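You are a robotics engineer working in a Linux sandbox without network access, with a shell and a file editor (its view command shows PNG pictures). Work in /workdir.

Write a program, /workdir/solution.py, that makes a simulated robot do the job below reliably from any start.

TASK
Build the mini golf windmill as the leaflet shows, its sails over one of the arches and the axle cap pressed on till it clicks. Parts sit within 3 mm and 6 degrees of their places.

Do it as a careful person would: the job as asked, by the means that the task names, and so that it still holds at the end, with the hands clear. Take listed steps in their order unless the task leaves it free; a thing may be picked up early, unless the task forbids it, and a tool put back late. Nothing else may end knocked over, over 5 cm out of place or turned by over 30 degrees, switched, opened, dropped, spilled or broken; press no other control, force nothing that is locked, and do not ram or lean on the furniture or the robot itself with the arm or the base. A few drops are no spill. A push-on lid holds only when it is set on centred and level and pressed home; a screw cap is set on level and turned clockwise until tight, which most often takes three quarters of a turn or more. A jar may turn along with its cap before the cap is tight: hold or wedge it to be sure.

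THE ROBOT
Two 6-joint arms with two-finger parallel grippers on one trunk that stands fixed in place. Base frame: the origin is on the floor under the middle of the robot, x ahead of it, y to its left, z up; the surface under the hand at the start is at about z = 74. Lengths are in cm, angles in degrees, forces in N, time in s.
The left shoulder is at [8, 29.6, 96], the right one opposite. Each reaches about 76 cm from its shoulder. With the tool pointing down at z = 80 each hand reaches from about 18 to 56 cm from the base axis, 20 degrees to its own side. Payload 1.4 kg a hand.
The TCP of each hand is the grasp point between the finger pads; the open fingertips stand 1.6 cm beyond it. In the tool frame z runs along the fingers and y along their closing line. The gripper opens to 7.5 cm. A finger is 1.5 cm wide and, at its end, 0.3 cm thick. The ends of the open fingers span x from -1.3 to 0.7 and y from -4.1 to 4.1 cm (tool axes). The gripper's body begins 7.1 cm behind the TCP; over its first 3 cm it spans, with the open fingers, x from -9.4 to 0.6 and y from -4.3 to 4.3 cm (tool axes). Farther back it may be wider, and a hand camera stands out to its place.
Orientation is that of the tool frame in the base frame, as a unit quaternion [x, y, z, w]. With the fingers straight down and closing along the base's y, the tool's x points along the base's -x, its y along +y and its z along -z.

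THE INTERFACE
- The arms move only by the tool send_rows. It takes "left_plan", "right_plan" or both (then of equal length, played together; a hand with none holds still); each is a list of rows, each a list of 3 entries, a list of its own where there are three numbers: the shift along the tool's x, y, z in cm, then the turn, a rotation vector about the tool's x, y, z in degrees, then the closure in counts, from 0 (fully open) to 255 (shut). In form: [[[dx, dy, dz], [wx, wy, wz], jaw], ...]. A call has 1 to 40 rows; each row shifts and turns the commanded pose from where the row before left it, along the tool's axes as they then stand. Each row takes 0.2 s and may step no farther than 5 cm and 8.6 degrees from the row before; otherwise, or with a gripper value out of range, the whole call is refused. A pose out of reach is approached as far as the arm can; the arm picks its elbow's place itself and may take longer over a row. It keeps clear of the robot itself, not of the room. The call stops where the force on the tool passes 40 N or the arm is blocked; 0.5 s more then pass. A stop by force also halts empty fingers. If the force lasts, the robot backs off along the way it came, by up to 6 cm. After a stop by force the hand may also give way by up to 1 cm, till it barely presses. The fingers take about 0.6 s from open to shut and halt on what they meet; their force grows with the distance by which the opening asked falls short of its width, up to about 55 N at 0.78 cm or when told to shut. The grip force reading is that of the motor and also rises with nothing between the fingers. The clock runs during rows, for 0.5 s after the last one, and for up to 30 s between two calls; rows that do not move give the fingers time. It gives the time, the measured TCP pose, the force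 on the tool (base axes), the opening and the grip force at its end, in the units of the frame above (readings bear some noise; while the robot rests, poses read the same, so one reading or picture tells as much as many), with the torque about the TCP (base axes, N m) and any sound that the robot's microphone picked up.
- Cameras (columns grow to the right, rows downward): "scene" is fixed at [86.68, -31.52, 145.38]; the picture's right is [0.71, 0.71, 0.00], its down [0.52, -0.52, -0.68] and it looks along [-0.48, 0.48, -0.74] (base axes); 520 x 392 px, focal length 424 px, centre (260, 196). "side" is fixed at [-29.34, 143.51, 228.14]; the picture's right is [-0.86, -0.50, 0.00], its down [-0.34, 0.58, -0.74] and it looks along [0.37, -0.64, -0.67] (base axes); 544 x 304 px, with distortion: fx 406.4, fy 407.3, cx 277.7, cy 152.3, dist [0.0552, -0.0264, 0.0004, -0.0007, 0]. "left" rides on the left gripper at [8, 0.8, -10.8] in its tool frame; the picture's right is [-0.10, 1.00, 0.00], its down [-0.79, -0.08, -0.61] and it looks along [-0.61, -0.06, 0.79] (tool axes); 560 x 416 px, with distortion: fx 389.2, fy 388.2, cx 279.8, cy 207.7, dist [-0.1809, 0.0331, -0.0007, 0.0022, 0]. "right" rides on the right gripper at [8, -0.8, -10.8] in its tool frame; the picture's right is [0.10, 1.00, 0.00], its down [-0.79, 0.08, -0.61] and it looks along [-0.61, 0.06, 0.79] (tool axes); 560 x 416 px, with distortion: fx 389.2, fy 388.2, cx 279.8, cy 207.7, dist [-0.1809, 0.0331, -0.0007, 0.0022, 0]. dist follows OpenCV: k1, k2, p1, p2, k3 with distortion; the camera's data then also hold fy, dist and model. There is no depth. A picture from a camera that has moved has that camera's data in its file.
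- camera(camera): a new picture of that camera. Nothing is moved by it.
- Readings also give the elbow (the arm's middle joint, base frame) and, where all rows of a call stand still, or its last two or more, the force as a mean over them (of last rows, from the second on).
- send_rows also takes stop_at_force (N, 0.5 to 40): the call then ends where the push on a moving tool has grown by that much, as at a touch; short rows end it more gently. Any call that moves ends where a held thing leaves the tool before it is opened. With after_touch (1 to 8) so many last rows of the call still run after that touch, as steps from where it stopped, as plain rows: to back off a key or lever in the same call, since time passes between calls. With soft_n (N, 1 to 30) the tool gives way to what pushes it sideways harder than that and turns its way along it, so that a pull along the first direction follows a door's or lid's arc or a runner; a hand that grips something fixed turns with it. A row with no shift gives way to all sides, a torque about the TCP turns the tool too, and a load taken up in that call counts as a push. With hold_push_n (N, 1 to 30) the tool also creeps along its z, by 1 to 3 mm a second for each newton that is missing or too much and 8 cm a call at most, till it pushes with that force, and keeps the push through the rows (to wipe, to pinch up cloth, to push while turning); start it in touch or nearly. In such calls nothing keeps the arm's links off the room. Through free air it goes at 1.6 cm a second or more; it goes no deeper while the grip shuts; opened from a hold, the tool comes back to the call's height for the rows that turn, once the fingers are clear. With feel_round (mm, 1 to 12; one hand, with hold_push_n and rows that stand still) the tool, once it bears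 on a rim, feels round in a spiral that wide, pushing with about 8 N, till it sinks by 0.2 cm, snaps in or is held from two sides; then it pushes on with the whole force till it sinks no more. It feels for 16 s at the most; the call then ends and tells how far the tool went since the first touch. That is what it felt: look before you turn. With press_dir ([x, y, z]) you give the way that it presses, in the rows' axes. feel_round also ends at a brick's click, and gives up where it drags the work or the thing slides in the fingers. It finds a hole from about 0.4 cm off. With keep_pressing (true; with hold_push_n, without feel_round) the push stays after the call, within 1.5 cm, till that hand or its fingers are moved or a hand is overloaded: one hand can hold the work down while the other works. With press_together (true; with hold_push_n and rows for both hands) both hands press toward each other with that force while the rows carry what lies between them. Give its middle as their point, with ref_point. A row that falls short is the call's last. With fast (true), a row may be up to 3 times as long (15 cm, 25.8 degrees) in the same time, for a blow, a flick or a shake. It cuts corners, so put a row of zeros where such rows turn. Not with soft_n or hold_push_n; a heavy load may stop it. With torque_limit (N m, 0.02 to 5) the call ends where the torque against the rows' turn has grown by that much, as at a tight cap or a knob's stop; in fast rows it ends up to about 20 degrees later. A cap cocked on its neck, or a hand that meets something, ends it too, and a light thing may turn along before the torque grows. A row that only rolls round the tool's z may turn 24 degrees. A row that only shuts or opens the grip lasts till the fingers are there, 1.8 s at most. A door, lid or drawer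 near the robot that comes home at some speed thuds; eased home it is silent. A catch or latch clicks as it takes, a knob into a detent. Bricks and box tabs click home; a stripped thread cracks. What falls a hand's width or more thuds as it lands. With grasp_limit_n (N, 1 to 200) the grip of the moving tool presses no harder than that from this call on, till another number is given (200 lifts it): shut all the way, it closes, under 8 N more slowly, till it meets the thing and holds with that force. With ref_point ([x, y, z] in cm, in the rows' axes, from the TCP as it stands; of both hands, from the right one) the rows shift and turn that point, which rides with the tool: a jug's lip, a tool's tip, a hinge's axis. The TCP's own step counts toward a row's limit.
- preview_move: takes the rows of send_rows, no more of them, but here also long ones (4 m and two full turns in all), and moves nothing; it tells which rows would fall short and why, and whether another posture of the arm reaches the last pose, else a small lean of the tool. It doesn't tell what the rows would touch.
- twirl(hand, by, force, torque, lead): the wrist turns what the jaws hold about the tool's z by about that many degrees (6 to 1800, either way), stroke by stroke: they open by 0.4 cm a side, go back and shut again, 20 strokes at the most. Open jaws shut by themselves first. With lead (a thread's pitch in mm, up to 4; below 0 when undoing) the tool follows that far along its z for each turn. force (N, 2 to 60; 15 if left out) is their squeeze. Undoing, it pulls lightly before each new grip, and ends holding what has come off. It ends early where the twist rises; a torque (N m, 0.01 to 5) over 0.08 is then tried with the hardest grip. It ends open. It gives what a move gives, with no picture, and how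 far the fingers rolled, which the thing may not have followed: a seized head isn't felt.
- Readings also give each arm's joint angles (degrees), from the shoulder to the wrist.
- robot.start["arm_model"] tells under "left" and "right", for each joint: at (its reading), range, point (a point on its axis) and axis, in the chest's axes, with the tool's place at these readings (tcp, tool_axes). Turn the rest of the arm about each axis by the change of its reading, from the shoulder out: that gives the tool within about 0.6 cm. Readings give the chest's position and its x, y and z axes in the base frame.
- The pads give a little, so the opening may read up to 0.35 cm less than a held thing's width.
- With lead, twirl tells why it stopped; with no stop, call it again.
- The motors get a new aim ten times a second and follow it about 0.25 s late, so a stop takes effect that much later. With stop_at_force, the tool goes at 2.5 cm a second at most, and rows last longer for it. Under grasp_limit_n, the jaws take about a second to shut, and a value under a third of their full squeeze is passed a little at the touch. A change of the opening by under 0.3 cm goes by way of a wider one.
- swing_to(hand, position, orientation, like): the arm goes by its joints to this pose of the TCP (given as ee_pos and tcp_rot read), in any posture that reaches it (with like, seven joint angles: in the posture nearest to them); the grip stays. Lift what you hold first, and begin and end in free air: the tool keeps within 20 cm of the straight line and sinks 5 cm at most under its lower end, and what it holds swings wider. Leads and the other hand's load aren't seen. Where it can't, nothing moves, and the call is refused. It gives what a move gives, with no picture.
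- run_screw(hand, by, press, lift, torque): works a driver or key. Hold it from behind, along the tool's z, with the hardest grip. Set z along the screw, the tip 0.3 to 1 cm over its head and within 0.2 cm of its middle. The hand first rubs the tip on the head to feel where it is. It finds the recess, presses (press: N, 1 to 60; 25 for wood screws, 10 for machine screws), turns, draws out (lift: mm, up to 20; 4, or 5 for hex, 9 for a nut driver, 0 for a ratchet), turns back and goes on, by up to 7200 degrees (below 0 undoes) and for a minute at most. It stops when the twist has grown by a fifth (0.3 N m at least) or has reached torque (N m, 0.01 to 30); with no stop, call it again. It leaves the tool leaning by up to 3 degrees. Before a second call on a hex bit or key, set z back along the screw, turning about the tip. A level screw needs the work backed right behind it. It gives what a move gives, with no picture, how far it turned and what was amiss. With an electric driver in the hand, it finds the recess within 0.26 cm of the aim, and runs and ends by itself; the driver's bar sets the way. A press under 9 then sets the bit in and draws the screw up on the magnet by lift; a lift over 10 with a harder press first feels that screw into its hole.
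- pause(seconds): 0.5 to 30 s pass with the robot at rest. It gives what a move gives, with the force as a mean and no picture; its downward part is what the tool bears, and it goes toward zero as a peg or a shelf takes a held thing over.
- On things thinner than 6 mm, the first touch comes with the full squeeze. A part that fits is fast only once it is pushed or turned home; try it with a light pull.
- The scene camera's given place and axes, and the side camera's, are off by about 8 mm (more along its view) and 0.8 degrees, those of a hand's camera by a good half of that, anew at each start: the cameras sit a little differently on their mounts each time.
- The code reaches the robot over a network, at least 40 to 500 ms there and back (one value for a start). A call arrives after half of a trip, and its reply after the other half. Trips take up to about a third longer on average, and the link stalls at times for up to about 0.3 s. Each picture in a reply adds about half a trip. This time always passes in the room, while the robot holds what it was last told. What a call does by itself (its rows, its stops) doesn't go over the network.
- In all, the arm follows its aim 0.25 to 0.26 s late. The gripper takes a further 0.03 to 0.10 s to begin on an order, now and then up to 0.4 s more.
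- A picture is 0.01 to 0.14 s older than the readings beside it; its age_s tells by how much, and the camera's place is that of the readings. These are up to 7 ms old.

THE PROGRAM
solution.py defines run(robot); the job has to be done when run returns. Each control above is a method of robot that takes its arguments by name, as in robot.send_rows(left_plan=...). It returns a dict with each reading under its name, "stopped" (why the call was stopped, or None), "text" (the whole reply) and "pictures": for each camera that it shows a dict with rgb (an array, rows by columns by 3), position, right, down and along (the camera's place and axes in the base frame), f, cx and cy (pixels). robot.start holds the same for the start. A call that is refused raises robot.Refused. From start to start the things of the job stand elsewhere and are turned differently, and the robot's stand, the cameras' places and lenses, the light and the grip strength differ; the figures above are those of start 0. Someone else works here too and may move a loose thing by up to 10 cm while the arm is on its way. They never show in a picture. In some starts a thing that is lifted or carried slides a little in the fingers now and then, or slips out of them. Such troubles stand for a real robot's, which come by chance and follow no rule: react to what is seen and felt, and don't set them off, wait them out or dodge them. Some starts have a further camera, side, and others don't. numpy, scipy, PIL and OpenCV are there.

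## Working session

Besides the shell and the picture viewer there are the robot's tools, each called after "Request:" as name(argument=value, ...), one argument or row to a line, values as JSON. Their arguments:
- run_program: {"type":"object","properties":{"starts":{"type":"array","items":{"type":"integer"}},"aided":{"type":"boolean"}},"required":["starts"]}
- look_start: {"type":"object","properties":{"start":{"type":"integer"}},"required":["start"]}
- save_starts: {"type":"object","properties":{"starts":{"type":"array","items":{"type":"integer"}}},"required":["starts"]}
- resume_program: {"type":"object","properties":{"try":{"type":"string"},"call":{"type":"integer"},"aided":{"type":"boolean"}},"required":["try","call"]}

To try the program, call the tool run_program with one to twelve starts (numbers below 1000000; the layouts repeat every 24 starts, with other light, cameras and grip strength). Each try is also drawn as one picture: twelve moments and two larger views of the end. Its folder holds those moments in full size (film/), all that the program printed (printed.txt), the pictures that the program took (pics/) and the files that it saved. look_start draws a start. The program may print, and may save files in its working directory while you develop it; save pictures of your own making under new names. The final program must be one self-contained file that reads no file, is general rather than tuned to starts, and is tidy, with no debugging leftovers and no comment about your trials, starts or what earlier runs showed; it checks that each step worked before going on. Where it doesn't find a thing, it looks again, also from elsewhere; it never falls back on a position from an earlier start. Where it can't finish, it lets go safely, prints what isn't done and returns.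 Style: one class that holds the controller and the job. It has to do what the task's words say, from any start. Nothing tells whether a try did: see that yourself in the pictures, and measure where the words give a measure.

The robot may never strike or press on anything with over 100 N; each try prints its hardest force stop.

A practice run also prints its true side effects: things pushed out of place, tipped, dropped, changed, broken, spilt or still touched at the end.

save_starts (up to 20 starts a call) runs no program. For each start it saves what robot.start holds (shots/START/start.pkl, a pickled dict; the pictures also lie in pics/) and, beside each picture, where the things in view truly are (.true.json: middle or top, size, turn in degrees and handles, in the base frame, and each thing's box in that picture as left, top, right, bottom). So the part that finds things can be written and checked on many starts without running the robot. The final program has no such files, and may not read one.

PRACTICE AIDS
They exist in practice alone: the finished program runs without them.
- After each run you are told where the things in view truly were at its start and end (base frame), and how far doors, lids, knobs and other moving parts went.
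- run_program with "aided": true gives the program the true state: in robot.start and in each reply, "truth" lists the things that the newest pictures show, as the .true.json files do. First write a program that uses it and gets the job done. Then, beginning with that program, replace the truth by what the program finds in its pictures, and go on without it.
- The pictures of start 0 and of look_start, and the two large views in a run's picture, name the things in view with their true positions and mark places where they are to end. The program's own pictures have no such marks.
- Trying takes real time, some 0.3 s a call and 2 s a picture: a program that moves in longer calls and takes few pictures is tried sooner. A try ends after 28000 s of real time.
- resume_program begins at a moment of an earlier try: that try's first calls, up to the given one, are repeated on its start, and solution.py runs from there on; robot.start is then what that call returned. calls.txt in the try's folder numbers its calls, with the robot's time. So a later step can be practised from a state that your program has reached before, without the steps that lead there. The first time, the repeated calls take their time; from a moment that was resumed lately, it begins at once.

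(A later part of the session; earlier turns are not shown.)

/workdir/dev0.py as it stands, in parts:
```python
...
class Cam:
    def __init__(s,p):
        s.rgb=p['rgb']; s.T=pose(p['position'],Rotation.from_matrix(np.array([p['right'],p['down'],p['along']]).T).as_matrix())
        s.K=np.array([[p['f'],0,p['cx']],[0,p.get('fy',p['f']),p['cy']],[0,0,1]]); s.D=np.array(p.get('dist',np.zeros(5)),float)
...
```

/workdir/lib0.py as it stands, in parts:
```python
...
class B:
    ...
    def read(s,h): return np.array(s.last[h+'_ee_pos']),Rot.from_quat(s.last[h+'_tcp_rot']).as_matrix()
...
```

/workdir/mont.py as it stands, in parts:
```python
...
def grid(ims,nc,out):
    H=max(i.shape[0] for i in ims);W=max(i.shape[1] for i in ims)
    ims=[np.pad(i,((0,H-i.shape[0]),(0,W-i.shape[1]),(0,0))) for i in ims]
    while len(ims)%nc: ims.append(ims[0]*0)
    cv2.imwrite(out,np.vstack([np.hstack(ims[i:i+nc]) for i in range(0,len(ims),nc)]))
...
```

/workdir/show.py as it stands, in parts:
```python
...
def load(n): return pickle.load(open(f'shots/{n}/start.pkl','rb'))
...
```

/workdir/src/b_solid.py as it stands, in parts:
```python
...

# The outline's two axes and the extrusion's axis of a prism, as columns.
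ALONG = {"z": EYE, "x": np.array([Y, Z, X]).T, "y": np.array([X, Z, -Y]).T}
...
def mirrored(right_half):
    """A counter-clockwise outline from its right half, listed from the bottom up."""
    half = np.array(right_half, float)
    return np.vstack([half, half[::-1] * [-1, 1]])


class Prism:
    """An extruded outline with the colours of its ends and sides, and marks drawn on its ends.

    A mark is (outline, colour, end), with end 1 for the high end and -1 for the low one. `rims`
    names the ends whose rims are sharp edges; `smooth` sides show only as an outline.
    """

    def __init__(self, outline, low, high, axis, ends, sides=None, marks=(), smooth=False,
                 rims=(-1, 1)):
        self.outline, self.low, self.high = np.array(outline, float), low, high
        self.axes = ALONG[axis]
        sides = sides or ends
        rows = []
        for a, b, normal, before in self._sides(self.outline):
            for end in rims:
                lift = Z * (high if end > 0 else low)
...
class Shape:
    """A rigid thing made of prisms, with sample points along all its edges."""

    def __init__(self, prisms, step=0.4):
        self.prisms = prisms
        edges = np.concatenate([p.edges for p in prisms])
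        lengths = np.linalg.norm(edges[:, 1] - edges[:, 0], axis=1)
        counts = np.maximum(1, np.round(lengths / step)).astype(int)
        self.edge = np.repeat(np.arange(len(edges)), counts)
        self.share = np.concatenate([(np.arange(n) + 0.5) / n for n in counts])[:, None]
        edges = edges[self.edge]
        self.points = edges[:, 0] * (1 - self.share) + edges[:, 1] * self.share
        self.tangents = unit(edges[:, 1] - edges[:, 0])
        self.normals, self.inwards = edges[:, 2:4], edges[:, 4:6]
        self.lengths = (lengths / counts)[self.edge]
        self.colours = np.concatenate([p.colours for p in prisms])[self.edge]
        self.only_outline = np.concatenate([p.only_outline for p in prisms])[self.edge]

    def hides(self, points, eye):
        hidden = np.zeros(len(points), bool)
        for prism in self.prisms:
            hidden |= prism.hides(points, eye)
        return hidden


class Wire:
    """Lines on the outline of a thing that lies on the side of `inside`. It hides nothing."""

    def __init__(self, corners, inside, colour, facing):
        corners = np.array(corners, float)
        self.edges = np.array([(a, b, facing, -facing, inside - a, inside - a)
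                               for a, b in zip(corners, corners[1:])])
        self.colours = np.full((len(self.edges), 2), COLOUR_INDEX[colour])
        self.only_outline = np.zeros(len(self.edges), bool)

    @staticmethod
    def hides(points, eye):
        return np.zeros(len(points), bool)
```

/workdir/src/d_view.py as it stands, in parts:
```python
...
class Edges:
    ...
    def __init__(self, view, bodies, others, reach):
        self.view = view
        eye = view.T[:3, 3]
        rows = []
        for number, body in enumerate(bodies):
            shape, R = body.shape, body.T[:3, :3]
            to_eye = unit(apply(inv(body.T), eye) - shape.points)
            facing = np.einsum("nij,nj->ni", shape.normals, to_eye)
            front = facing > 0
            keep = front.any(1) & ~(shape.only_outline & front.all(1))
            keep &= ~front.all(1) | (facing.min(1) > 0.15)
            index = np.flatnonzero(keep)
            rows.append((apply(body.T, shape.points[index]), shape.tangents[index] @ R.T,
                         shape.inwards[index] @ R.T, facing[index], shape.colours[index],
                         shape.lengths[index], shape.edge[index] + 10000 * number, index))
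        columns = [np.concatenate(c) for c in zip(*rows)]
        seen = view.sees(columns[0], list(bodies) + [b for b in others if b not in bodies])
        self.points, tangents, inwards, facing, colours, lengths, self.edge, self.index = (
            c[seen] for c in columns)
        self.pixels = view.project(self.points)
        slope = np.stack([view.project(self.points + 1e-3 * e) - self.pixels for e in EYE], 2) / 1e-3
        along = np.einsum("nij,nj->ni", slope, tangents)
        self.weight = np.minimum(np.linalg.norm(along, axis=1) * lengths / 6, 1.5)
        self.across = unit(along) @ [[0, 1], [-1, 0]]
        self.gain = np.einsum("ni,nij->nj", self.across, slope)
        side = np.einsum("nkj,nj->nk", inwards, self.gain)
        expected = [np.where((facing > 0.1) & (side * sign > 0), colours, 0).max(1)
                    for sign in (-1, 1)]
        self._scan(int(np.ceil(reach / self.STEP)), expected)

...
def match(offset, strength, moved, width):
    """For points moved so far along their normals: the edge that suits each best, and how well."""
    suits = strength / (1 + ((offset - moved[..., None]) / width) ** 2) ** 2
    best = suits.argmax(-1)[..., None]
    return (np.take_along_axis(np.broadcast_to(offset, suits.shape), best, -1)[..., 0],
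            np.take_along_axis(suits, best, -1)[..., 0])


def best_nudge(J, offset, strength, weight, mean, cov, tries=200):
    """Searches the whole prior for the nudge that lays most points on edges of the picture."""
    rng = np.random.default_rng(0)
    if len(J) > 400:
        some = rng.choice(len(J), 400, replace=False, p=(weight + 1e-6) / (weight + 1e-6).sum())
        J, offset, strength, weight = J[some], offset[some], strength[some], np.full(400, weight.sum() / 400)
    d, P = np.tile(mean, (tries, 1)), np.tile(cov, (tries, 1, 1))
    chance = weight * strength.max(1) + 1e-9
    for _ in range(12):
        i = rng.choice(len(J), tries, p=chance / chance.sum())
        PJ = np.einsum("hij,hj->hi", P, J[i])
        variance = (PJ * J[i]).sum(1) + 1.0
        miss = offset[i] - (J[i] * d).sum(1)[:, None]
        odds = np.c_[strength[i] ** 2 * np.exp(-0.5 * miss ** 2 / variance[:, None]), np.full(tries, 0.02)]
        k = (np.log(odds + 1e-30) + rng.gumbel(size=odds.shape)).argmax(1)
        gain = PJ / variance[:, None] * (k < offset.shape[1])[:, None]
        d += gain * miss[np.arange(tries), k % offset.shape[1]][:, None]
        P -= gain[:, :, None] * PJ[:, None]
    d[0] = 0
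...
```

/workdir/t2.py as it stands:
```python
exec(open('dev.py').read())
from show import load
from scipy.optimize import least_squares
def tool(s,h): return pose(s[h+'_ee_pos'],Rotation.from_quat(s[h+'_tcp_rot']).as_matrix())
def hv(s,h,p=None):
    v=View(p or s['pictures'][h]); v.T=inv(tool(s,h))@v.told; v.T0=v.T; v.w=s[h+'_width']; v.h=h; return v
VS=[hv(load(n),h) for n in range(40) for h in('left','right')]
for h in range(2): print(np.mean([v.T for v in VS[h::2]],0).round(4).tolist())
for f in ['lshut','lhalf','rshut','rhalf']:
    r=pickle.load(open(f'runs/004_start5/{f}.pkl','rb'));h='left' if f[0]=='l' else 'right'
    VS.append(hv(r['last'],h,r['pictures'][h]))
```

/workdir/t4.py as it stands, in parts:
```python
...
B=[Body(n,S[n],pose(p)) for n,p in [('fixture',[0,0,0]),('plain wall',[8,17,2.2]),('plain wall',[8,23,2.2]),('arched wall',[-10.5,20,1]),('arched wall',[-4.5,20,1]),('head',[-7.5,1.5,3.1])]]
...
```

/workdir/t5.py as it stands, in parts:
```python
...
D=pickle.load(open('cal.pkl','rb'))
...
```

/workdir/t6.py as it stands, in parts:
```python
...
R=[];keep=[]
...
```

```bash
cd /workdir && mv src src_old && mkdir -p src old && mv ba.py body.py dev0.py pm.py t1.py t2.py t3.py t4.py t5.py t6.py old/ && cp dev.py old/dev_old.py
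cat > src/a_geom.py <<'EOF'
"""Builds the mini golf windmill with two arms, guided by edge models fitted to the pictures.

Lengths are in cm, joint angles in radians and poses are 4 x 4 matrices. "World" is the frame of the
work board: its origin lies on the table under the board's middle, x points away from the robot.
"""
import itertools
from types import SimpleNamespace as Record

import cv2
import numpy as np
from scipy import ndimage
from scipy.linalg import block_diag
from scipy.spatial.transform import Rotation

# ---------------------------------------------------------------- geometry

EYE = np.eye(3)
X, Y, Z = EYE
DEGREE = np.pi / 180
norm, inv = np.linalg.norm, np.linalg.inv


def unit(v):
    return v / (norm(v, axis=-1, keepdims=True) + 1e-12)


def rot(w):
    """Rotation matrices of rotation vectors."""
    return Rotation.from_rotvec(w.reshape(-1, 3)).as_matrix().reshape(w.shape + (3,))


def rotvec(T):
    return Rotation.from_matrix(T[..., :3, :3]).as_rotvec()


def turn(axis, degrees):
    return rot(np.multiply.outer(np.radians(degrees), axis))


def axes_of(x, y, z):
    """The rotation whose axes come nearest to these."""
    u, _, v = np.linalg.svd(np.array([x, y, z], float).T)
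    return u @ v


def pose(p=(0, 0, 0), R=EYE):
    T = np.zeros(np.broadcast_shapes(np.shape(p)[:-1], R.shape[:-2]) + (4, 4))
    T[..., :3, :3], T[..., :3, 3], T[..., 3, 3] = R, p, 1
    return T


def apply(T, points):
    """The points moved by one pose, or by each of many."""
    moved = np.asarray(points, float) @ T[..., :3, :3].swapaxes(-1, -2)
    return moved + (T[:3, 3] if T.ndim == 2 else T[..., None, :3, 3])


def nudge(T, d):
    """T shifted by d[:3] and turned about its own origin by d[3:], both in the outer axes."""
    return pose(T[:3, 3] + d[..., :3], rot(d[..., 3:]) @ T[:3, :3])


def gap(A, B):
    """The nudge that takes B to A."""
    return np.concatenate([A[..., :3, 3] - B[:3, 3], rotvec(A[..., :3, :3] @ B[:3, :3].T)], -1)


def shifted(T, v):
    return pose(T[..., :3, 3] + v, T[..., :3, :3])


def spread(cm, degrees, R=EYE):
    """Covariance of a nudge with these standard deviations along and about the axes of R."""
    axes = block_diag(R[:3, :3], R[:3, :3]) * np.r_[np.ones(3) * cm, np.ones(3) * np.radians(degrees)]
    return axes @ axes.T


def across(v, direction):
    return v - (v @ direction) * direction


FACETS = unit(np.array(sorted(itertools.product((-1.0, 0.0, 1.0), repeat=3), key=norm)[1:]))


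def hull(points, margin=0.0):
    """A convex hull with 26 facets, as rows of normal and offset. The first six make a box."""
    return np.c_[FACETS, -(np.asarray(points) @ FACETS.T).max(0) - margin]


def box(xs, ys, zs):
    return hull(list(itertools.product(xs, ys, zs)))


def capsule(a, b, radius):
    T = pose(a, np.linalg.svd([b - a])[2].T)
    return hull(apply(inv(T), [a, b]), radius) @ inv(T)


def distance(points, hulls):
    """How far the points are from the nearest hull, up to 8 cm."""
    flat = np.c_[points.reshape(-1, 3), np.ones(points.size // 3)].T.copy()
    least = np.full(flat.shape[1], 8.0)
    for planes in hulls:
        near = np.flatnonzero((planes[:6] @ flat).max(0) < least)
        least[near] = np.minimum(least[near], (planes @ flat[:, near]).max(0))
    return least.reshape(points.shape[:-1])


def screened(points, eye, hulls):
    """Whether one of the hulls lies between each point and the eye."""
    hidden = np.zeros(len(points), bool)
    for planes in hulls:
        a = planes[:, :3] @ points.T + planes[:, 3:]
        b = planes[:, :3] @ eye[:, None] + planes[:, 3:]
        if b.max() > 0:
            t = a / (a - b - 1e-9)
            hidden |= (np.where(a > b, t, 0).max(0, initial=0)
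                       < np.where(a > b, 1, t).min(0, initial=1))
    return hidden


EOF
cat > src/b_colour.py <<'EOF'
# ---------------------------------------------------------------- colours

# Mean and spread of log(red / green), log(blue / green) and log brightness, after white balance.
COLOURS = {
    "any": (0.0, 0.0, 4.5, 99.0, 99.0, 99.0),
    "green": (-0.47, -0.37, 4.76, 0.24, 0.18, 0.7),
    "board": (0.21, -0.09, 4.57, 0.13, 0.13, 0.7),
    "wood": (0.22, -0.23, 4.60, 0.17, 0.17, 0.9),
    "card": (0.26, -0.23, 4.75, 0.15, 0.16, 0.9),
    "flute": (0.27, -0.18, 4.60, 0.28, 0.22, 0.9),
    "cork": (0.29, -0.26, 4.70, 0.15, 0.16, 0.9),
    "red": (0.88, -0.06, 4.40, 0.32, 0.20, 0.9),
    "white": (0.05, 0.02, 5.40, 0.13, 0.13, 0.6),
    "grey": (0.10, -0.01, 4.95, 0.12, 0.11, 0.8),
    "blue": (-0.18, 0.38, 4.65, 0.25, 0.20, 0.8),
    "yellow": (0.26, -0.80, 4.75, 0.18, 0.28, 0.9),
    "hole": (0.25, -0.25, 3.60, 0.60, 0.60, 0.7),
    "finger": (0.07, 0.05, 4.10, 0.17, 0.17, 0.7),
}
COLOUR_INDEX = {name: i for i, name in enumerate(COLOURS)}
COLOUR_TABLE = np.array(list(COLOURS.values()), np.float32)


def likeness(tones, colour):
    """How well tones (..., 3) match the colours with these indices, from 0 to 1."""
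    row = COLOUR_TABLE[colour]
    off = (tones - row[..., :3]) / row[..., 3:]
    return np.exp(-0.5 * np.einsum("...i,...i", off, off))


EOF
cat > src/c_solid.py <<'EOF'
# ---------------------------------------------------------------- solids

# The outline's two axes and the extrusion's axis of a prism, as columns.
ALONG = {"z": EYE, "x": np.array([Y, Z, X]).T, "y": np.array([X, Z, -Y]).T}


def rect(x, y, half_x, half_y):
    return np.array([[-1, -1], [1, -1], [1, 1], [-1, 1]]) * [half_x, half_y] + [x, y]


def circle(x, y, radius, corners=28):
    a = np.arange(corners) * 2 * np.pi / corners
    return np.c_[np.cos(a), np.sin(a)] * radius * 1.004 + [x, y]


def mirrored(right_half):
    """A counter-clockwise outline from its right half, listed from the bottom up."""
    half = np.array(right_half, float)
    return np.vstack([half, half[::-1] * [-1, 1]])


def sides_of(outline):
    """Each side's ends and outward normal, and the normal of the side before it."""
    a = np.c_[outline, np.zeros(len(outline))]
    b = np.roll(a, -1, 0)
    normals = unit(np.cross(b - a, Z))
    return zip(a, b, normals, np.roll(normals, 1, 0))


def prism(outline, low, high, axis, ends, sides=None, marks=(), smooth=False, rims=(-1, 1)):
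    """An extruded outline with the colours of its ends and sides, and marks drawn on its ends.

    A mark is (outline, colour, end), with end 1 for the high end and -1 for the low one. `rims`
    names the ends whose rims are sharp; `smooth` sides show only as an outline. An edge is stored
    as its two ends, its faces' normals, the ways into these faces, their colours, and whether it
    shows only as an outline.
    """
    sides, rows = sides or ends, []
    for a, b, normal, before in sides_of(outline):
        for end in rims:
            up = Z * (high if end > 0 else low)
            rows.append((a + up, b + up, Z * end, normal, -normal, -Z * end, ends, sides, False))
        if np.cross(before, normal)[2] > 0 or before @ normal < 0.8:
            rows.append((a + Z * low, a + Z * high, normal, before, np.cross(Z, normal),
                         np.cross(before, Z), sides, sides, smooth or before @ normal > 0.8))
    for mark, colour, end in marks:
        up = Z * (high if end > 0 else low)
        for a, b, normal, _ in sides_of(mark):
            rows.append((a + up, b + up, Z * end, Z * end, normal, -normal, ends, colour, False))
    edges = np.array([row[:6] for row in rows]) @ ALONG[axis].T
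    corners = edges[:, :2].reshape(-1, 3)
    middle = (corners.min(0) + corners.max(0)) / 2
    return Record(outline=np.array(outline, float), low=low, high=high, axes=ALONG[axis],
                  edges=edges, colours=[[COLOUR_INDEX[name] for name in row[6:8]] for row in rows],
                  only_outline=[row[8] for row in rows], middle=middle,
                  radius=norm(corners - middle, axis=1).max())


def wire(corners, inside, colour, facing):
    """Lines on the outline of a thing that lies on the side of `inside`."""
    edges = np.array([(a, b, facing, -facing, inside - a, inside - a)
                      for a, b in zip(corners, corners[1:])])
    return Record(outline=None, edges=edges, colours=[[COLOUR_INDEX[colour]] * 2] * len(edges),
                  only_outline=[False] * len(edges))


def hides(solid, points, eye):
    """Whether the prism lies between each point and the eye, all in its own frame."""
    hidden = np.zeros(len(points), bool)
    rays, away = unit(eye - points), solid.middle - points
    near = np.flatnonzero((away * away).sum(1) - (away * rays).sum(1) ** 2 < solid.radius ** 2 + 0.1)
    if len(near) == 0:
        return hidden
    start = (points[near] + 0.03 * rays[near]) @ solid.axes
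    way = eye @ solid.axes - start
    ends = np.array([solid.low + 1e-3, solid.high - 1e-3])
    t = np.clip(np.sort((ends - start[:, 2:]) / (way[:, 2:] + 1e-12)), 0, 1)
    keep = t[:, 1] > t[:, 0]
    near, start, way, t = near[keep], start[keep], way[keep], t[keep]
    a = solid.outline[None] - start[:, None, :2]
    e = np.roll(solid.outline, -1, 0) - solid.outline
    wx, wy = way[:, :1], way[:, 1:2]
    det = wx * e[:, 1] - wy * e[:, 0] + 1e-12
    on_ray = (a[..., 0] * e[:, 1] - a[..., 1] * e[:, 0]) / det
    on_side = (a[..., 0] * wy - a[..., 1] * wx) / det
    crossing = (on_side >= 0) & (on_side < 1) & (on_ray > t[:, :1])
    hidden[near] = (crossing.sum(1) % 2 == 1) | (crossing & (on_ray < t[:, 1:])).any(1)
    return hidden


def make_shape(pieces, step=0.4, hulls=None):
    """A rigid thing made of prisms, with sample points along all its edges."""
    edges = np.concatenate([p.edges for p in pieces])
    lengths = norm(edges[:, 1] - edges[:, 0], axis=1)
    counts = np.maximum(1, np.round(lengths / step)).astype(int)
    edge = np.repeat(np.arange(len(edges)), counts)
    share = np.concatenate([(np.arange(n) + 0.5) / n for n in counts])[:, None]
    edges = edges[edge]
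    return Record(solids=[p for p in pieces if p.outline is not None], edge=edge,
                  points=edges[:, 0] * (1 - share) + edges[:, 1] * share,
                  tangents=unit(edges[:, 1] - edges[:, 0]), normals=edges[:, 2:4],
                  inwards=edges[:, 4:6], lengths=(lengths / counts)[edge],
                  colours=np.concatenate([p.colours for p in pieces])[edge],
                  only_outline=np.concatenate([p.only_outline for p in pieces])[edge],
                  hulls=np.array(hulls or [hull(p.edges[:, :2].reshape(-1, 3)) for p in pieces]))


def hulls_of(body):
    return list(body.shape.hulls @ inv(body.T))


EOF
cat > src/d_kit.py <<'EOF'
# ---------------------------------------------------------------- the kit

TABLE = 74.0  # in the robot's base frame
BOARD_HALF, BOARD_TOP = np.array([15.0, 27.0]), 0.6
MILL = np.array([6.5, 0.0, 2.4])  # the middle of the base's top
WALL_HEIGHT, WALL_Y, ARCH_X = 7.5, 3.8, 3.2
AXLE_Z, AXLE_ROOT, AXLE_TIP = 2.0, -2.5, -7.1  # in the head's frame


def block(x, y, half_x, half_y, top):
    outline = mirrored([[half_x - 0.25, -half_y], [half_x, 0.25 - half_y], [half_x, half_y - 0.25],
                        [half_x - 0.25, half_y]])
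    return prism(outline + [x, y], BOARD_TOP, top, "z", "wood", smooth=True)


def ring(radius, bore, low, high, colour, inside="hole"):
    marks = [(circle(0, 0, bore, 16 if bore < 1 else 28), inside, end) for end in (-1, 1)]
    return prism(circle(0, 0, radius), low, high, "z", colour, marks=marks, smooth=True)


def make_shapes():
    base_marks = [(rect(MILL[0], y, 1.6, 0.33), "hole", 1) for y in (-WALL_Y, WALL_Y)]
    base_marks.append((rect(MILL[0], 0, 6.99, 0.15), "any", 1))
    deck_marks = [(rect(0, y, 1.25, 0.37), "any", end) for y in (-WALL_Y, WALL_Y) for end in (-1, 1)]
    plain = mirrored([[1.35, -1.1], [1.55, -0.9], [1.55, 0], [4.8, 0], [4.8, 7.5], [3.75, 7.5],
                      [3.55, 7.3], [3.55, 3.75], [2.85, 3.75], [2.85, 7.3], [2.65, 7.5], [1.2, 7.5],
                      [1.2, 8.5], [1.0, 8.7]])
    bow = [[2.5 * np.sin(a), 3.2 + 2.5 * np.cos(a)] for a in np.radians([0.1, 30, 60, 90])]
    arch = mirrored(bow + [[2.5, 0], [3.25, 0], [3.45, 0.2], [3.45, 3.78], [4.15, 3.78],
                           [4.15, 0.2], [4.35, 0], [5.4, 0], [5.4, 7.48]])
    blade = np.array([[0.8, -0.73], [8.25, -0.73], [8.25, 2.42], [3.4, 2.04], [0.8, 0.62]])
    blades = [prism(blade @ turn(Z, a)[:2, :2].T, 0, 0.6, "z", "white", "flute")
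              for a in (0, 90, 180, 270)]
    gable = [[-2.48, 0], [2.48, 0], [2.48, 3.55], [0, 5.6], [-2.48, 3.55]]
    card = (-0.3, 0.3)
    return {
        "board": make_shape([prism(rect(0, 0, *BOARD_HALF), 0, BOARD_TOP, "z", "board"),
                             prism(rect(MILL[0], 0, 7, 9.5), BOARD_TOP, MILL[2], "z", "green", "wood",
                                   base_marks),
                             block(8, 20, 5.5, 6, 2.2), block(-7.5, 20, 5.5, 6.2, 2.6),
                             block(-7.5, 1.5, 2.8, 2.8, 3.1)], 0.5),
        "plain wall": make_shape([prism(plain, *card, "y", "card", "flute")], 0.4,
                                 [box((-4.8, 4.8), card, (0, 7.5)), box((-1.2, 1.2), card, (7, 8.7)),
                                  box((-1.55, 1.55), card, (-1.1, 1))]),
        "arched wall": make_shape([prism(arch, *card, "x", "red", "flute")], 0.4,
                                  [box(card, (-5.4, 5.4), (5, 7.5)), box(card, (2.5, 5.4), (0, 7)),
                                   box(card, (-5.4, -2.5), (0, 7))]),
        "deck": make_shape([prism(rect(0, 0, 5, 6), 0, 0.6, "z", "card", "flute", deck_marks),
                            prism(circle(0, 0, 1.89), 0.6, 2.4, "z", "cork", smooth=True, rims=(-1,)),
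                            prism(circle(0, 0, 1.65), 2.75, 2.8, "z", "cork", smooth=True, rims=(1,))]),
        "tube": make_shape([ring(2.25, 1.93, -4.5, 4.5, "grey", "any")]),
        "head": make_shape([prism(gable, AXLE_ROOT, 2.5, "x", "red"),
                            prism(circle(0, AXLE_Z, 0.4, 12), AXLE_TIP + 0.1, AXLE_ROOT, "x", "wood",
                                  smooth=True),
                            prism(circle(0, 0, 1.89), -1.6, 0, "z", "cork", smooth=True, rims=()),
                            prism(circle(0, 0, 1.65), -2, -1.95, "z", "cork", smooth=True, rims=(-1,))],
                           0.3),
        "spacer": make_shape([ring(1.2, 0.43, -0.8, 0.8, "cork")], 0.25),
        "sails": make_shape(blades + [ring(1.4, 0.44, 0.6, 1.8, "blue"),
                                      prism(circle(0, 0, 1.1), 0, 0.6, "z", "white", smooth=True,
                                            rims=())]),
        "cap": make_shape([prism(circle(0, 0, 1.4), 0, 1.3, "z", "yellow", smooth=True)], 0.25),
    }


SHAPES = make_shapes()


EOF
cat > src/e_arm.py <<'EOF'
# ---------------------------------------------------------------- the arms

JOINTS = [0, 1, 3, 4, 5, 6]  # the readings' entries that move
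JOINT_AXES = np.array([Z, Y, Y, Y, X, Z])
STIFFNESS = np.array([80.0, 80, 80, 10, 10, 10])  # N m per radian
FRICTION = np.radians([0.12, 0.35, 0.35, 0.75, 0.6, 0.6])  # how far a joint trails its command
OPENING = 7.5
PAD = np.array([-0.1, 0, 0.75])  # the middle of the fingertips, in the tool frame

# A finger's cross-sections: tool z, back and front x, and thickness.
FINGER = np.array([[-7.1, -7.8, 0.9, 2.4], [-5.3, -6.4, 0.9, 2.3], [-3.4, -4.75, 0.9, 1.45],
                   [-1.5, -2.95, 0.9, 0.62], [0, -1.65, 0.88, 0.42], [1.12, -0.71, 0.86, 0.3],
                   [1.56, 0.45, 0.6, 0.25]])
# The fingers' outlines as the hand's camera sees them, with y counted from the pad.
FINGER_TIP = [[-0.71, -0.03, 1.12], [0.55, 0.03, 1.54], [0.86, 0.16, 1.15], [0.89, 0.62, -1.56]]
FINGER_LINES = (np.array([[-5.24, 0.23, -4.04]] + FINGER_TIP + [[0.91, 2.31, -5.66]]),
                np.array([[-4.71, 0.19, -3.36]] + FINGER_TIP + [[0.82, 2.23, -5.22]]))
PALM = ((-9.4, 0.9), (-4.5, 4.5), (-10.1, -6.2))


def finger_shape(side, width):
    return make_shape([wire((line + Y * width / 2) * [1, s, 1], np.array([-0.3, s * (0.5 + width / 2), -3]),
                            "finger", unit(X - Z)) for line, s in zip(FINGER_LINES, (-side, side))], 0.15)


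def finger_points(levels, width):
    """Points round both fingers' cross-sections at these levels: (finger, level, point, 3)."""
    back, front, thick = (np.interp(levels, FINGER[:, 0], column) for column in FINGER.T[1:])
    one = np.array([[x, width / 2 + y, levels] for x in (back, (back + front) / 2, front)
                    for y in (0 * thick, thick)]).transpose(2, 0, 1)
    return np.array([one, one * [1, -1, 1]])


def make_arm(start, name):
    """An arm's chain from the robot's own model, with its errors still unknown."""
    model = start["arm_model"][name]
    at, limits, points, axes = (np.array(model[key], float)[JOINTS]
                                for key in ("at", "range", "point", "axis"))
    sign = np.sign(axes[0, 2])
    scale, zero = DEGREE * np.array([sign, 1, 1, 1, sign, sign]), np.array([0, 0, 0, 0, 90, 0])
    arm = Record(name=name, side=-sign, limits=np.sort((limits.T - zero) * scale, 0),
                 links=np.zeros((7, 3)), motors=(at - zero) * scale)
    points[0, 2] = points[1, 2]
    points[4:] = points[4] + axes[4] * ((points[5] - points[4]) @ axes[4])
    steps = np.diff(np.vstack([np.zeros(3), points, model["tcp"]]), axis=0)
    turns = np.concatenate([[EYE], frames(arm, arm.motors)[:6, :3, :3]])
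    arm.links = np.einsum("ni,nij->nj", steps, turns)
    arm.chest = pose(start["chest position"], axes_of(*start["chest axes"]))
    arm.told_mount = inv(arm.chest @ frames(arm, arm.motors)[6]) @ camera_pose(start["pictures"][name])
    # What is estimated: four kinds of joint error, the chest's pose in the world, the camera's mount.
    arm.errors, arm.base, arm.mount = np.zeros((4, 6)), arm.chest, arm.told_mount
    arm.cov = block_diag(np.diag(np.repeat(ERROR_SPREAD, 6) ** 2), spread(0.8, 0.7),
                         spread([0.3, 0.3, 0.6], 0.35, arm.mount))
    arm.command, arm.aim, arm.lead = arm.motors, arm.motors, np.zeros(6)
    arm.friction, arm.in_step, arm.jaw, arm.width, arm.held = FRICTION, False, 0, OPENING, None
    return arm


def frames(arm, q):
    """The poses of the six links and the tool in the chest's frame: (..., 7, 4, 4)."""
    steps = pose(arm.links, rot(np.concatenate([JOINT_AXES * q[..., None], 0 * q[..., None, :3]], -2)))
    return np.stack(list(itertools.accumulate(np.moveaxis(steps, -3, 0), np.matmul)), -3)


def tool_at(arm, q):
    return arm.base @ frames(arm, q)[..., 6, :, :]


def solve(arm, T):
    """Joint angles that put the tool at T in the chest's frame; not a number where none do."""
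    x, z = T[..., :3, 0], T[..., :3, 2]
    wrist = T[..., :3, 3] - T[..., :3, :3] @ arm.links[6] - arm.links[0]
    swing = np.arctan2(wrist[..., 1], wrist[..., 0])
    c, s = np.cos(swing), np.sin(swing)

    def in_plane(v):
        return v[..., 2] + 1j * (v[..., 0] * c + v[..., 1] * s)

    _, shoulder, upper, fore, hand = (link[2] + 1j * link[0] for link in arm.links[:5])
    down = np.exp(1j * np.angle(in_plane(z)))
    reach = in_plane(wrist) - shoulder - hand * down
    cosine = (abs(reach) ** 2 - abs(upper) ** 2 - abs(fore) ** 2) / (2 * abs(upper) * abs(fore))
    elbow = np.arccos(np.where(abs(cosine) < 1, cosine, np.nan)) - np.angle(fore / upper)
    lift = np.angle(reach) - np.angle(upper + fore * np.exp(1j * elbow))
    pitch = np.angle(down * np.exp(-1j * (lift + elbow)))
    sway = np.arctan2(z[..., 0] * s - z[..., 1] * c, abs(in_plane(z)))
    roll = np.arctan2((x[..., 1] * c - x[..., 0] * s) / np.cos(sway), (in_plane(x) / down).imag)
    return np.stack([swing, lift, elbow, pitch, sway, roll], -1)


def joints_for(arm, T):
    return solve(arm, inv(arm.base) @ T)


def jacobian(arm, q, point):
    """The nudge of a pose at this point of the world for a turn of each joint."""
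    links = arm.base @ frames(arm, q)[:6]
    axes = np.einsum("nij,nj->ni", links[:, :3, :3], JOINT_AXES)
    return np.c_[np.cross(axes, point - links[:, :3, 3]), axes].T


# A joint's true angle differs from its motor's by an offset, a sag per N m of weight, a play that
# follows the weight's sign, and a rest that holds only near the present posture.
ERROR_SPREAD = np.radians([2.0, 0.3, 0.5, 0.1])


def error_terms(arm, q):
    links = frames(arm, q)
    P = links[:, :3, 3]
    centres = np.array([P[0], (P[1] + P[2]) / 2, (P[2] + P[3]) / 2, 0.3 * P[3] + 0.7 * P[4],
                        apply(links[5], 3.5 * Z), apply(links[5], 7.6 * Z)])
    weights = np.triu(np.tile([0, 13.7, 9.8, 4.4, 3.9, 6.9], (6, 1)))
    moments = np.cross(weights @ centres - weights.sum(1)[:, None] * P[:6], -Z) / 100
    torque = np.einsum("nij,nj,ni->n", links[:6, :3, :3], JOINT_AXES, moments)
    return np.array([np.ones(6), torque, np.tanh(torque / 0.1), np.ones(6)])


def joint_errors(arm, q):
    return (arm.errors * error_terms(arm, q)).sum(0)


def motors_for(arm, q):
    return q - joint_errors(arm, q - joint_errors(arm, q))


def set_motors(arm, motors):
    """Takes over a reading of the motors and reckons where the arm truly is."""
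    keep = np.exp(-norm(motors - arm.motors) / (25 * DEGREE))
    fade = np.r_[np.ones(18), np.full(6, keep), np.ones(12)]
    arm.cov = arm.cov * np.outer(fade, fade) + np.diag(1 - fade ** 2) * ERROR_SPREAD[3] ** 2
    arm.errors[3] *= keep
    arm.motors, arm.q = motors, motors + joint_errors(arm, motors)
    arm.tool = tool_at(arm, arm.q)
    if arm.held:
        arm.held.T = arm.tool @ arm.grip


def camera_terms(arm):
    """How the hand camera's pose follows each of the things that are estimated."""
    eye = (arm.tool @ arm.mount)[:3, 3]
    J = jacobian(arm, arm.q, eye)
    lever = np.cross(EYE, eye - arm.base[:3, 3]).T
    return np.hstack([J * term for term in error_terms(arm, arm.motors)]
                     + [np.block([[EYE, lever], [0 * EYE, EYE]]), np.kron(np.eye(2), arm.tool[:3, :3])])


def learn(arm, terms, before, moved, after):
    """Kalman step for a camera pose that a fit has moved, its covariance narrowing as given."""
    gain = arm.cov @ terms.T @ inv(before)
    step = gain @ moved
    arm.cov = arm.cov - gain @ (before - after) @ gain.T
    arm.errors = arm.errors + step[:24].reshape(4, 6)
    arm.base, arm.mount = nudge(arm.base, step[24:30]), nudge(arm.mount, step[30:])
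    set_motors(arm, arm.motors)


def limbs(arm, q):
    """The arm and the hand's camera as capsules in the world: ends, radius, number of samples."""
    links = arm.base @ frames(arm, q)
    camera = apply(arm.told_mount, -1.2 * Z)

    def at(link, point=np.zeros(3)):
        return links[..., link, :3, :3] @ point + links[..., link, :3, 3]

    return [(at(1), at(2), 4.5, 3), (at(2), at(2, arm.links[3] * X), 4.5, 2),
            (at(2, arm.links[3] * X), at(3), 3.5, 8), (at(3, -Y), at(3, Y), 3.8, 2),
            (at(4), at(4, -5 * X), 3.6, 3), (at(4), at(5, 5.5 * Z), 3.3, 3),
            (at(5, 3 * Z), at(6, camera), 0.7, 7), (at(6, camera), at(6, camera + 0.1 * X), 1.8, 1)]


def hand_hulls(width):
    levels = finger_points(FINGER[:, 0], width)
    return np.array([hull(finger[i:i + 2].reshape(-1, 3)) for finger in levels
                     for i in range(len(FINGER) - 1)] + [box(*PALM)])


def arm_hulls(arm, q, width):
    return list(hand_hulls(width) @ inv(tool_at(arm, q))) + [capsule(*limb[:3]) for limb in limbs(arm, q)]


def hand_cloud(width):
    """Points on the gripper in the tool frame, and the room that each needs."""
    fingers = finger_points(np.r_[1.56, 1.12, np.arange(0.6, -3, -0.6), np.arange(-3, -6.5, -1)], width)
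    fingers = fingers.reshape(-1, 3)
    palm = list(itertools.product(np.linspace(*PALM[0], 6), np.linspace(*PALM[1], 6), PALM[2]))
    return np.vstack([fingers, palm]), np.r_[0.1 + 0.05 * (1.56 - fingers[:, 2]), np.full(len(palm), 0.6)]


def clearance(arm, q, width, hulls, load=np.zeros((0, 3))):
    """For each posture: the spare room of the whole arm, and of all but its fingertips and load."""
    hand, needs = hand_cloud(width)
    clouds, needs = [apply(tool_at(arm, q), np.vstack([hand, load]))], [needs, np.zeros(len(load))]
    for a, b, radius, count in limbs(arm, q):
        clouds.append(np.linspace(b, a, count, endpoint=False, axis=1))
        needs.append(np.full(count, radius + 0.4))
    needs = np.concatenate(needs)
    spare = distance(np.concatenate(clouds, 1), hulls) - needs
    return spare.min(1), spare[:, needs > 0.25].min(1)


def strain(arm, q):
    """A cost that grows near the joints' limits and the stretched elbow; infinite beyond them."""
    motors = np.nan_to_num(q - arm.errors[0], nan=9.0)
    room = np.minimum(motors - arm.limits[0], arm.limits[1] - motors) / DEGREE
    room[..., 2] = np.minimum(room[..., 2] - 15, (motors[..., 2] / DEGREE - 20) / 2)
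    room[..., 4] -= 12
    return np.where(room.min(-1) > 3, np.exp((3 - np.maximum(room, 3)) / 7).sum(-1), np.inf)


EOF
cat > src/f_see.py <<'EOF'
# ---------------------------------------------------------------- seeing

SCAN_STEP = 0.5  # pixels


def camera_pose(picture):
    return pose(picture["position"], axes_of(picture["right"], picture["down"], picture["along"]))


def make_view(name, picture, cast):
    """A picture with its camera's pose, the covariance of that pose and what screens its sight."""
    rgb = np.asarray(picture["rgb"], np.float32)
    red, green, blue = np.log(rgb + 12).transpose(2, 0, 1)
    tones = np.dstack([red - green, blue - green, np.log(rgb.mean(2) + 12)]) - cast
    return Record(name=name, size=np.array(rgb.shape[1::-1]), level=np.sqrt(rgb + 20),
                  tones=tones.astype(np.float32), dist=np.array(picture.get("dist", np.zeros(5))),
                  focal=np.array([picture["f"], picture.get("fy", picture["f"])]),
                  centre=np.array([picture["cx"], picture["cy"]]) - 0.5,
                  T=camera_pose(picture), cov=spread(0.9, 0.7), screens=[])


def project(view, points):
    x, y, depth = np.moveaxis((points - view.T[:3, 3]) @ view.T[:3, :3], -1, 0)
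    x, y = x / np.maximum(depth, 0.01), y / np.maximum(depth, 0.01)
    k1, k2, p1, p2, k3 = view.dist
    r2 = np.minimum(x * x + y * y, 1.5)
    k = 1 + r2 * (k1 + r2 * (k2 + r2 * k3)) + np.clip(2 * p1 * y + 2 * p2 * x, -0.1, 0.1)
    return np.stack([x * k + p2 * r2, y * k + p1 * r2], -1) * view.focal + view.centre


def sample(image, pixels):
    flat = np.clip(pixels, -9, 3000).astype(np.float32).reshape(-1, 2)
    padded = np.resize(flat, (len(flat) // 1000 + 1, 1000, 2))
    values = cv2.remap(image, padded, None, cv2.INTER_LINEAR)
    return values.reshape(-1, 3)[:len(flat)].reshape(pixels.shape[:-1] + (3,))


def shows(view, pixels):
    u, v = pixels[..., 0], pixels[..., 1]
    return (u > 3) & (v > 3) & (u < view.size[0] - 4) & (v < view.size[1] - 4)


def sees(view, points, bodies):
    """Which of the points are in the picture, hidden neither by the bodies nor by the robot."""
    seen = shows(view, project(view, points))
    for body in bodies:
        back = inv(body.T)
        local, eye = apply(back, points), apply(back, view.T[:3, 3])
        for solid in body.shape.solids:
            seen[seen] = ~hides(solid, local[seen], eye)
    seen[seen] = ~screened(apply(inv(view.T), points[seen]), np.zeros(3), view.screens)
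    return seen


def outline_of(shape, T, eye):
    """The edge points of a shape that face the eye, with the colours to expect on both sides."""
    to_eye = unit(apply(inv(T), eye) - shape.points)
    facing = np.einsum("nij,nj->ni", shape.normals, to_eye)
    crease = (facing > 0).all(1)
    i = np.flatnonzero((facing > 0).any(1) & ~(crease & (shape.only_outline | (facing.min(1) < 0.15))))
    sideways = np.cross(shape.tangents[i], to_eye[i])
    side = np.einsum("nkj,nj->nk", shape.inwards[i], sideways)
    colours = [np.where((facing[i] > 0.1) & (side * sign > 0), shape.colours[i], 0).max(1)
               for sign in (-1, 1)]
    return (apply(T, shape.points[i]), shape.tangents[i] @ T[:3, :3].T, sideways @ T[:3, :3].T,
            np.stack(colours, 1), shape.lengths[i], shape.edge[i])


def find_edges(view, bodies, others, reach):
    """The bodies' edge points that the view should show, and the picture's edges near each."""
    rows = [outline_of(body.shape, body.T, view.T[:3, 3]) for body in bodies]
    columns = [np.concatenate(column) for column in zip(*rows)]
    columns.append(np.repeat(np.arange(len(rows)), [len(row[0]) for row in rows]))
    seen = sees(view, columns[0], bodies + [b for b in others if b not in bodies])
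    points, tangents, _, colours, lengths, edge, body = (column[seen] for column in columns)
    pixels = project(view, points)
    slope = np.stack([project(view, points + 1e-3 * e) - pixels for e in EYE], 2) / 1e-3
    along = np.einsum("nij,nj->ni", slope, tangents)
    normal = unit(along) @ [[0, 1], [-1, 0]]
    bins = int(np.ceil(reach / SCAN_STEP)) + 4
    steps = np.arange(-bins, bins + 1) * SCAN_STEP
    line = pixels[:, None] + steps[:, None] * normal[:, None]
    level, tones = (sum(sample(image, line + k * unit(along)[:, None]) for k in (-1.2, 0, 1.2)) / 3
                    for image in (view.level, view.tones))
    change = ndimage.gaussian_filter1d(level, 1.3, axis=1, order=1) / SCAN_STEP
    grey = change.mean(2, keepdims=True)
    size = np.sqrt(grey[..., 0] ** 2 + 1.5 * ((change - grey) ** 2).sum(2))
    before, here, after = size[:, 3:-5], size[:, 4:-4], size[:, 5:-3]
    peak = (here > before) & (here >= after) & (here > 0.1) & shows(view, line[:, 4:-4])
    strength = peak * here ** 2 / (here ** 2 + 0.2 ** 2)
    for colour, beside in zip(colours.T, (tones[:, :-8], tones[:, 8:])):
        strength = strength * np.minimum(1, 0.05 + 1.6 * likeness(beside, colour[:, None]))
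    place = steps[4:-4] + SCAN_STEP / 2 * (before - after) / np.minimum(before - 2 * here + after, -1e-9)
    best = np.argsort(-strength, axis=1)[:, :5]
    strength = np.take_along_axis(strength, best, 1)
    return Record(points=points, pixels=pixels, body=body, edge=edge + 10000 * body,
                  gain=np.einsum("ni,nij->nj", normal, slope), strength=strength,
                  weight=np.minimum(norm(along, axis=1) * lengths / 6, 1.5),
                  offset=np.where(strength > 0, np.take_along_axis(place, best, 1), 999.0))


def edge_terms(edges, T):
    """Pixels that each edge point moves along its normal for a nudge of the pose T."""
    return np.c_[edges.gain, np.cross(edges.points - T[:3, 3], edges.gain)]


def joined(sets):
    return Record(**{key: np.concatenate([vars(s)[key] for s in sets]) for key in vars(sets[0])},
                  view=np.repeat(np.arange(len(sets)), [len(s.points) for s in sets]))


def match(offset, strength, moved, width):
    """For points moved so far along their normals: the edge that suits each best, and how well."""
    suits = strength / (1 + ((offset - moved[..., None]) / width) ** 2) ** 2
    best = suits.argmax(-1)[..., None]
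    return (np.take_along_axis(np.broadcast_to(offset, suits.shape), best, -1)[..., 0],
            np.take_along_axis(suits, best, -1)[..., 0])


def best_nudge(J, edges, mean, cov, tries=200):
    """Searches the whole prior for the nudge that lays most points on edges of the picture."""
    rng = np.random.default_rng(0)
    share = np.minimum(1, edges.weight * 300 / edges.weight.sum()) + 1e-9
    some = rng.random(len(J)) < share
    J, offset, strength = J[some], edges.offset[some], edges.strength[some]
    weight = (edges.weight / share)[some]
    d, P = np.tile(mean, (tries, 1)), np.tile(cov, (tries, 1, 1))
    chance = weight * strength.max(1) + 1e-9
    for _ in range(12):
        i = rng.choice(len(J), tries, p=chance / chance.sum())
        PJ = np.einsum("hij,hj->hi", P, J[i])
        variance = (PJ * J[i]).sum(1) + 1.0
        miss = offset[i] - (J[i] * d).sum(1)[:, None]
        odds = strength[i] ** 2 * np.exp(-0.5 * miss ** 2 / variance[:, None])
        odds = np.c_[odds, np.full(tries, 0.02)]
        k = (np.log(odds + 1e-30) + rng.gumbel(size=odds.shape)).argmax(1)
        gain = PJ / variance[:, None] * (k < offset.shape[1])[:, None]
        d += gain * miss[np.arange(tries), k % offset.shape[1]][:, None]
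        P -= gain[:, :, None] * PJ[:, None]
    d[0] = 0
    info = inv(cov)
    outer = (J[:, :, None] * J[:, None]).reshape(len(J), -1)
    for width, keep in ((4.0, tries // 4), (3.0, tries // 8), (2.0, tries // 8), (2.0, 1)):
        aim, suits = match(offset, strength, d @ J.T, width)
        score = suits @ weight - 0.5 * (((d - mean) @ info) * (d - mean)).sum(1)
        top = np.argsort(-score)[:keep]
        w = suits[top] * weight
        d = np.linalg.solve((w @ outer).reshape(-1, 6, 6) + info,
                            ((w * aim[top]) @ J + info @ mean)[..., None])[..., 0]
    return d[0]


def lock(thing, views, bodies, others):
    """Moves a body or a view, within its covariance, to where the edges roughly agree."""
    prior, sign = thing.T, -1 if thing in views else 1
    edges = joined([find_edges(view, bodies, others, 1) for view in views])
    if edges.weight.sum() < 4:
        return
    J = edge_terms(edges, thing.T)
    doubt = np.sqrt(((J @ thing.cov) * J).sum(1))
    doubts = [np.percentile(np.r_[0, doubt[edges.view == i]], 80) for i in range(len(views))]
    for factor, limit in ((2.5, 60), (0.7, 16)):
        if factor * max(doubts) > 3:
            edges = joined([find_edges(view, bodies, others, np.clip(factor * doubt, 3, limit))
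                            for view, doubt in zip(views, doubts)])
            if edges.weight.sum() >= 4:
                J = sign * edge_terms(edges, thing.T)
                thing.T = nudge(thing.T, best_nudge(J, edges, gap(prior, thing.T), thing.cov))


def fit(views, bodies, others=(), seek=()):
    """Moves the views and the bodies within their covariances until the bodies' edges lie on those
    in the pictures, and narrows the covariances. The things in `seek` may be many pixels off.
    Notes on each thing how much of its edges was to be `expected` and what `share` was found."""
    things = views + bodies
    priors = [thing.T for thing in things]
    for thing in seek:
        if thing in views:
            lock(thing, [thing], [b for b in bodies if b not in seek], bodies + list(others))
        else:
            lock(thing, views, [thing], bodies + list(others))
    info = block_diag(*[inv(thing.cov) for thing in things])
    for widths in ((3.0, 2.0, 2.0), (1.5, 1.2, 1.2)):
        edges = joined([find_edges(view, bodies, others, 4) for view in views])
        own = np.c_[edges.view[:, None] == range(len(views)), edges.body[:, None] == range(len(bodies))]
        J = np.hstack([edge_terms(edges, thing.T) * own[:, [i]] * (-1 if i < len(views) else 1)
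                       for i, thing in enumerate(things)])
        group = np.unique(edges.edge * len(views) + edges.view, return_inverse=True)[1]
        pull = info @ np.concatenate([gap(prior, thing.T) for prior, thing in zip(priors, things)])
        d = np.zeros(len(pull))
        for width in widths:
            aim, suits = match(edges.offset, edges.strength, J @ d, width)
            # The points of one edge share their error, so a long edge counts less than its length.
            w = suits * edges.weight
            w = w / (0.4 ** 2 + 0.25 ** 2 * np.bincount(group, w)[group])
            cov = inv(info + (J.T * w) @ J)
            d = cov @ (pull + (w * aim) @ J)
        for thing, step in zip(things, d.reshape(-1, 6)):
            thing.T = nudge(thing.T, step)
    found = edges.weight * (match(edges.offset, edges.strength, J @ d, 1.5)[1] > 0.15)
    for i, thing in enumerate(things):
        thing.cov = cov[6 * i:6 * i + 6, 6 * i:6 * i + 6]
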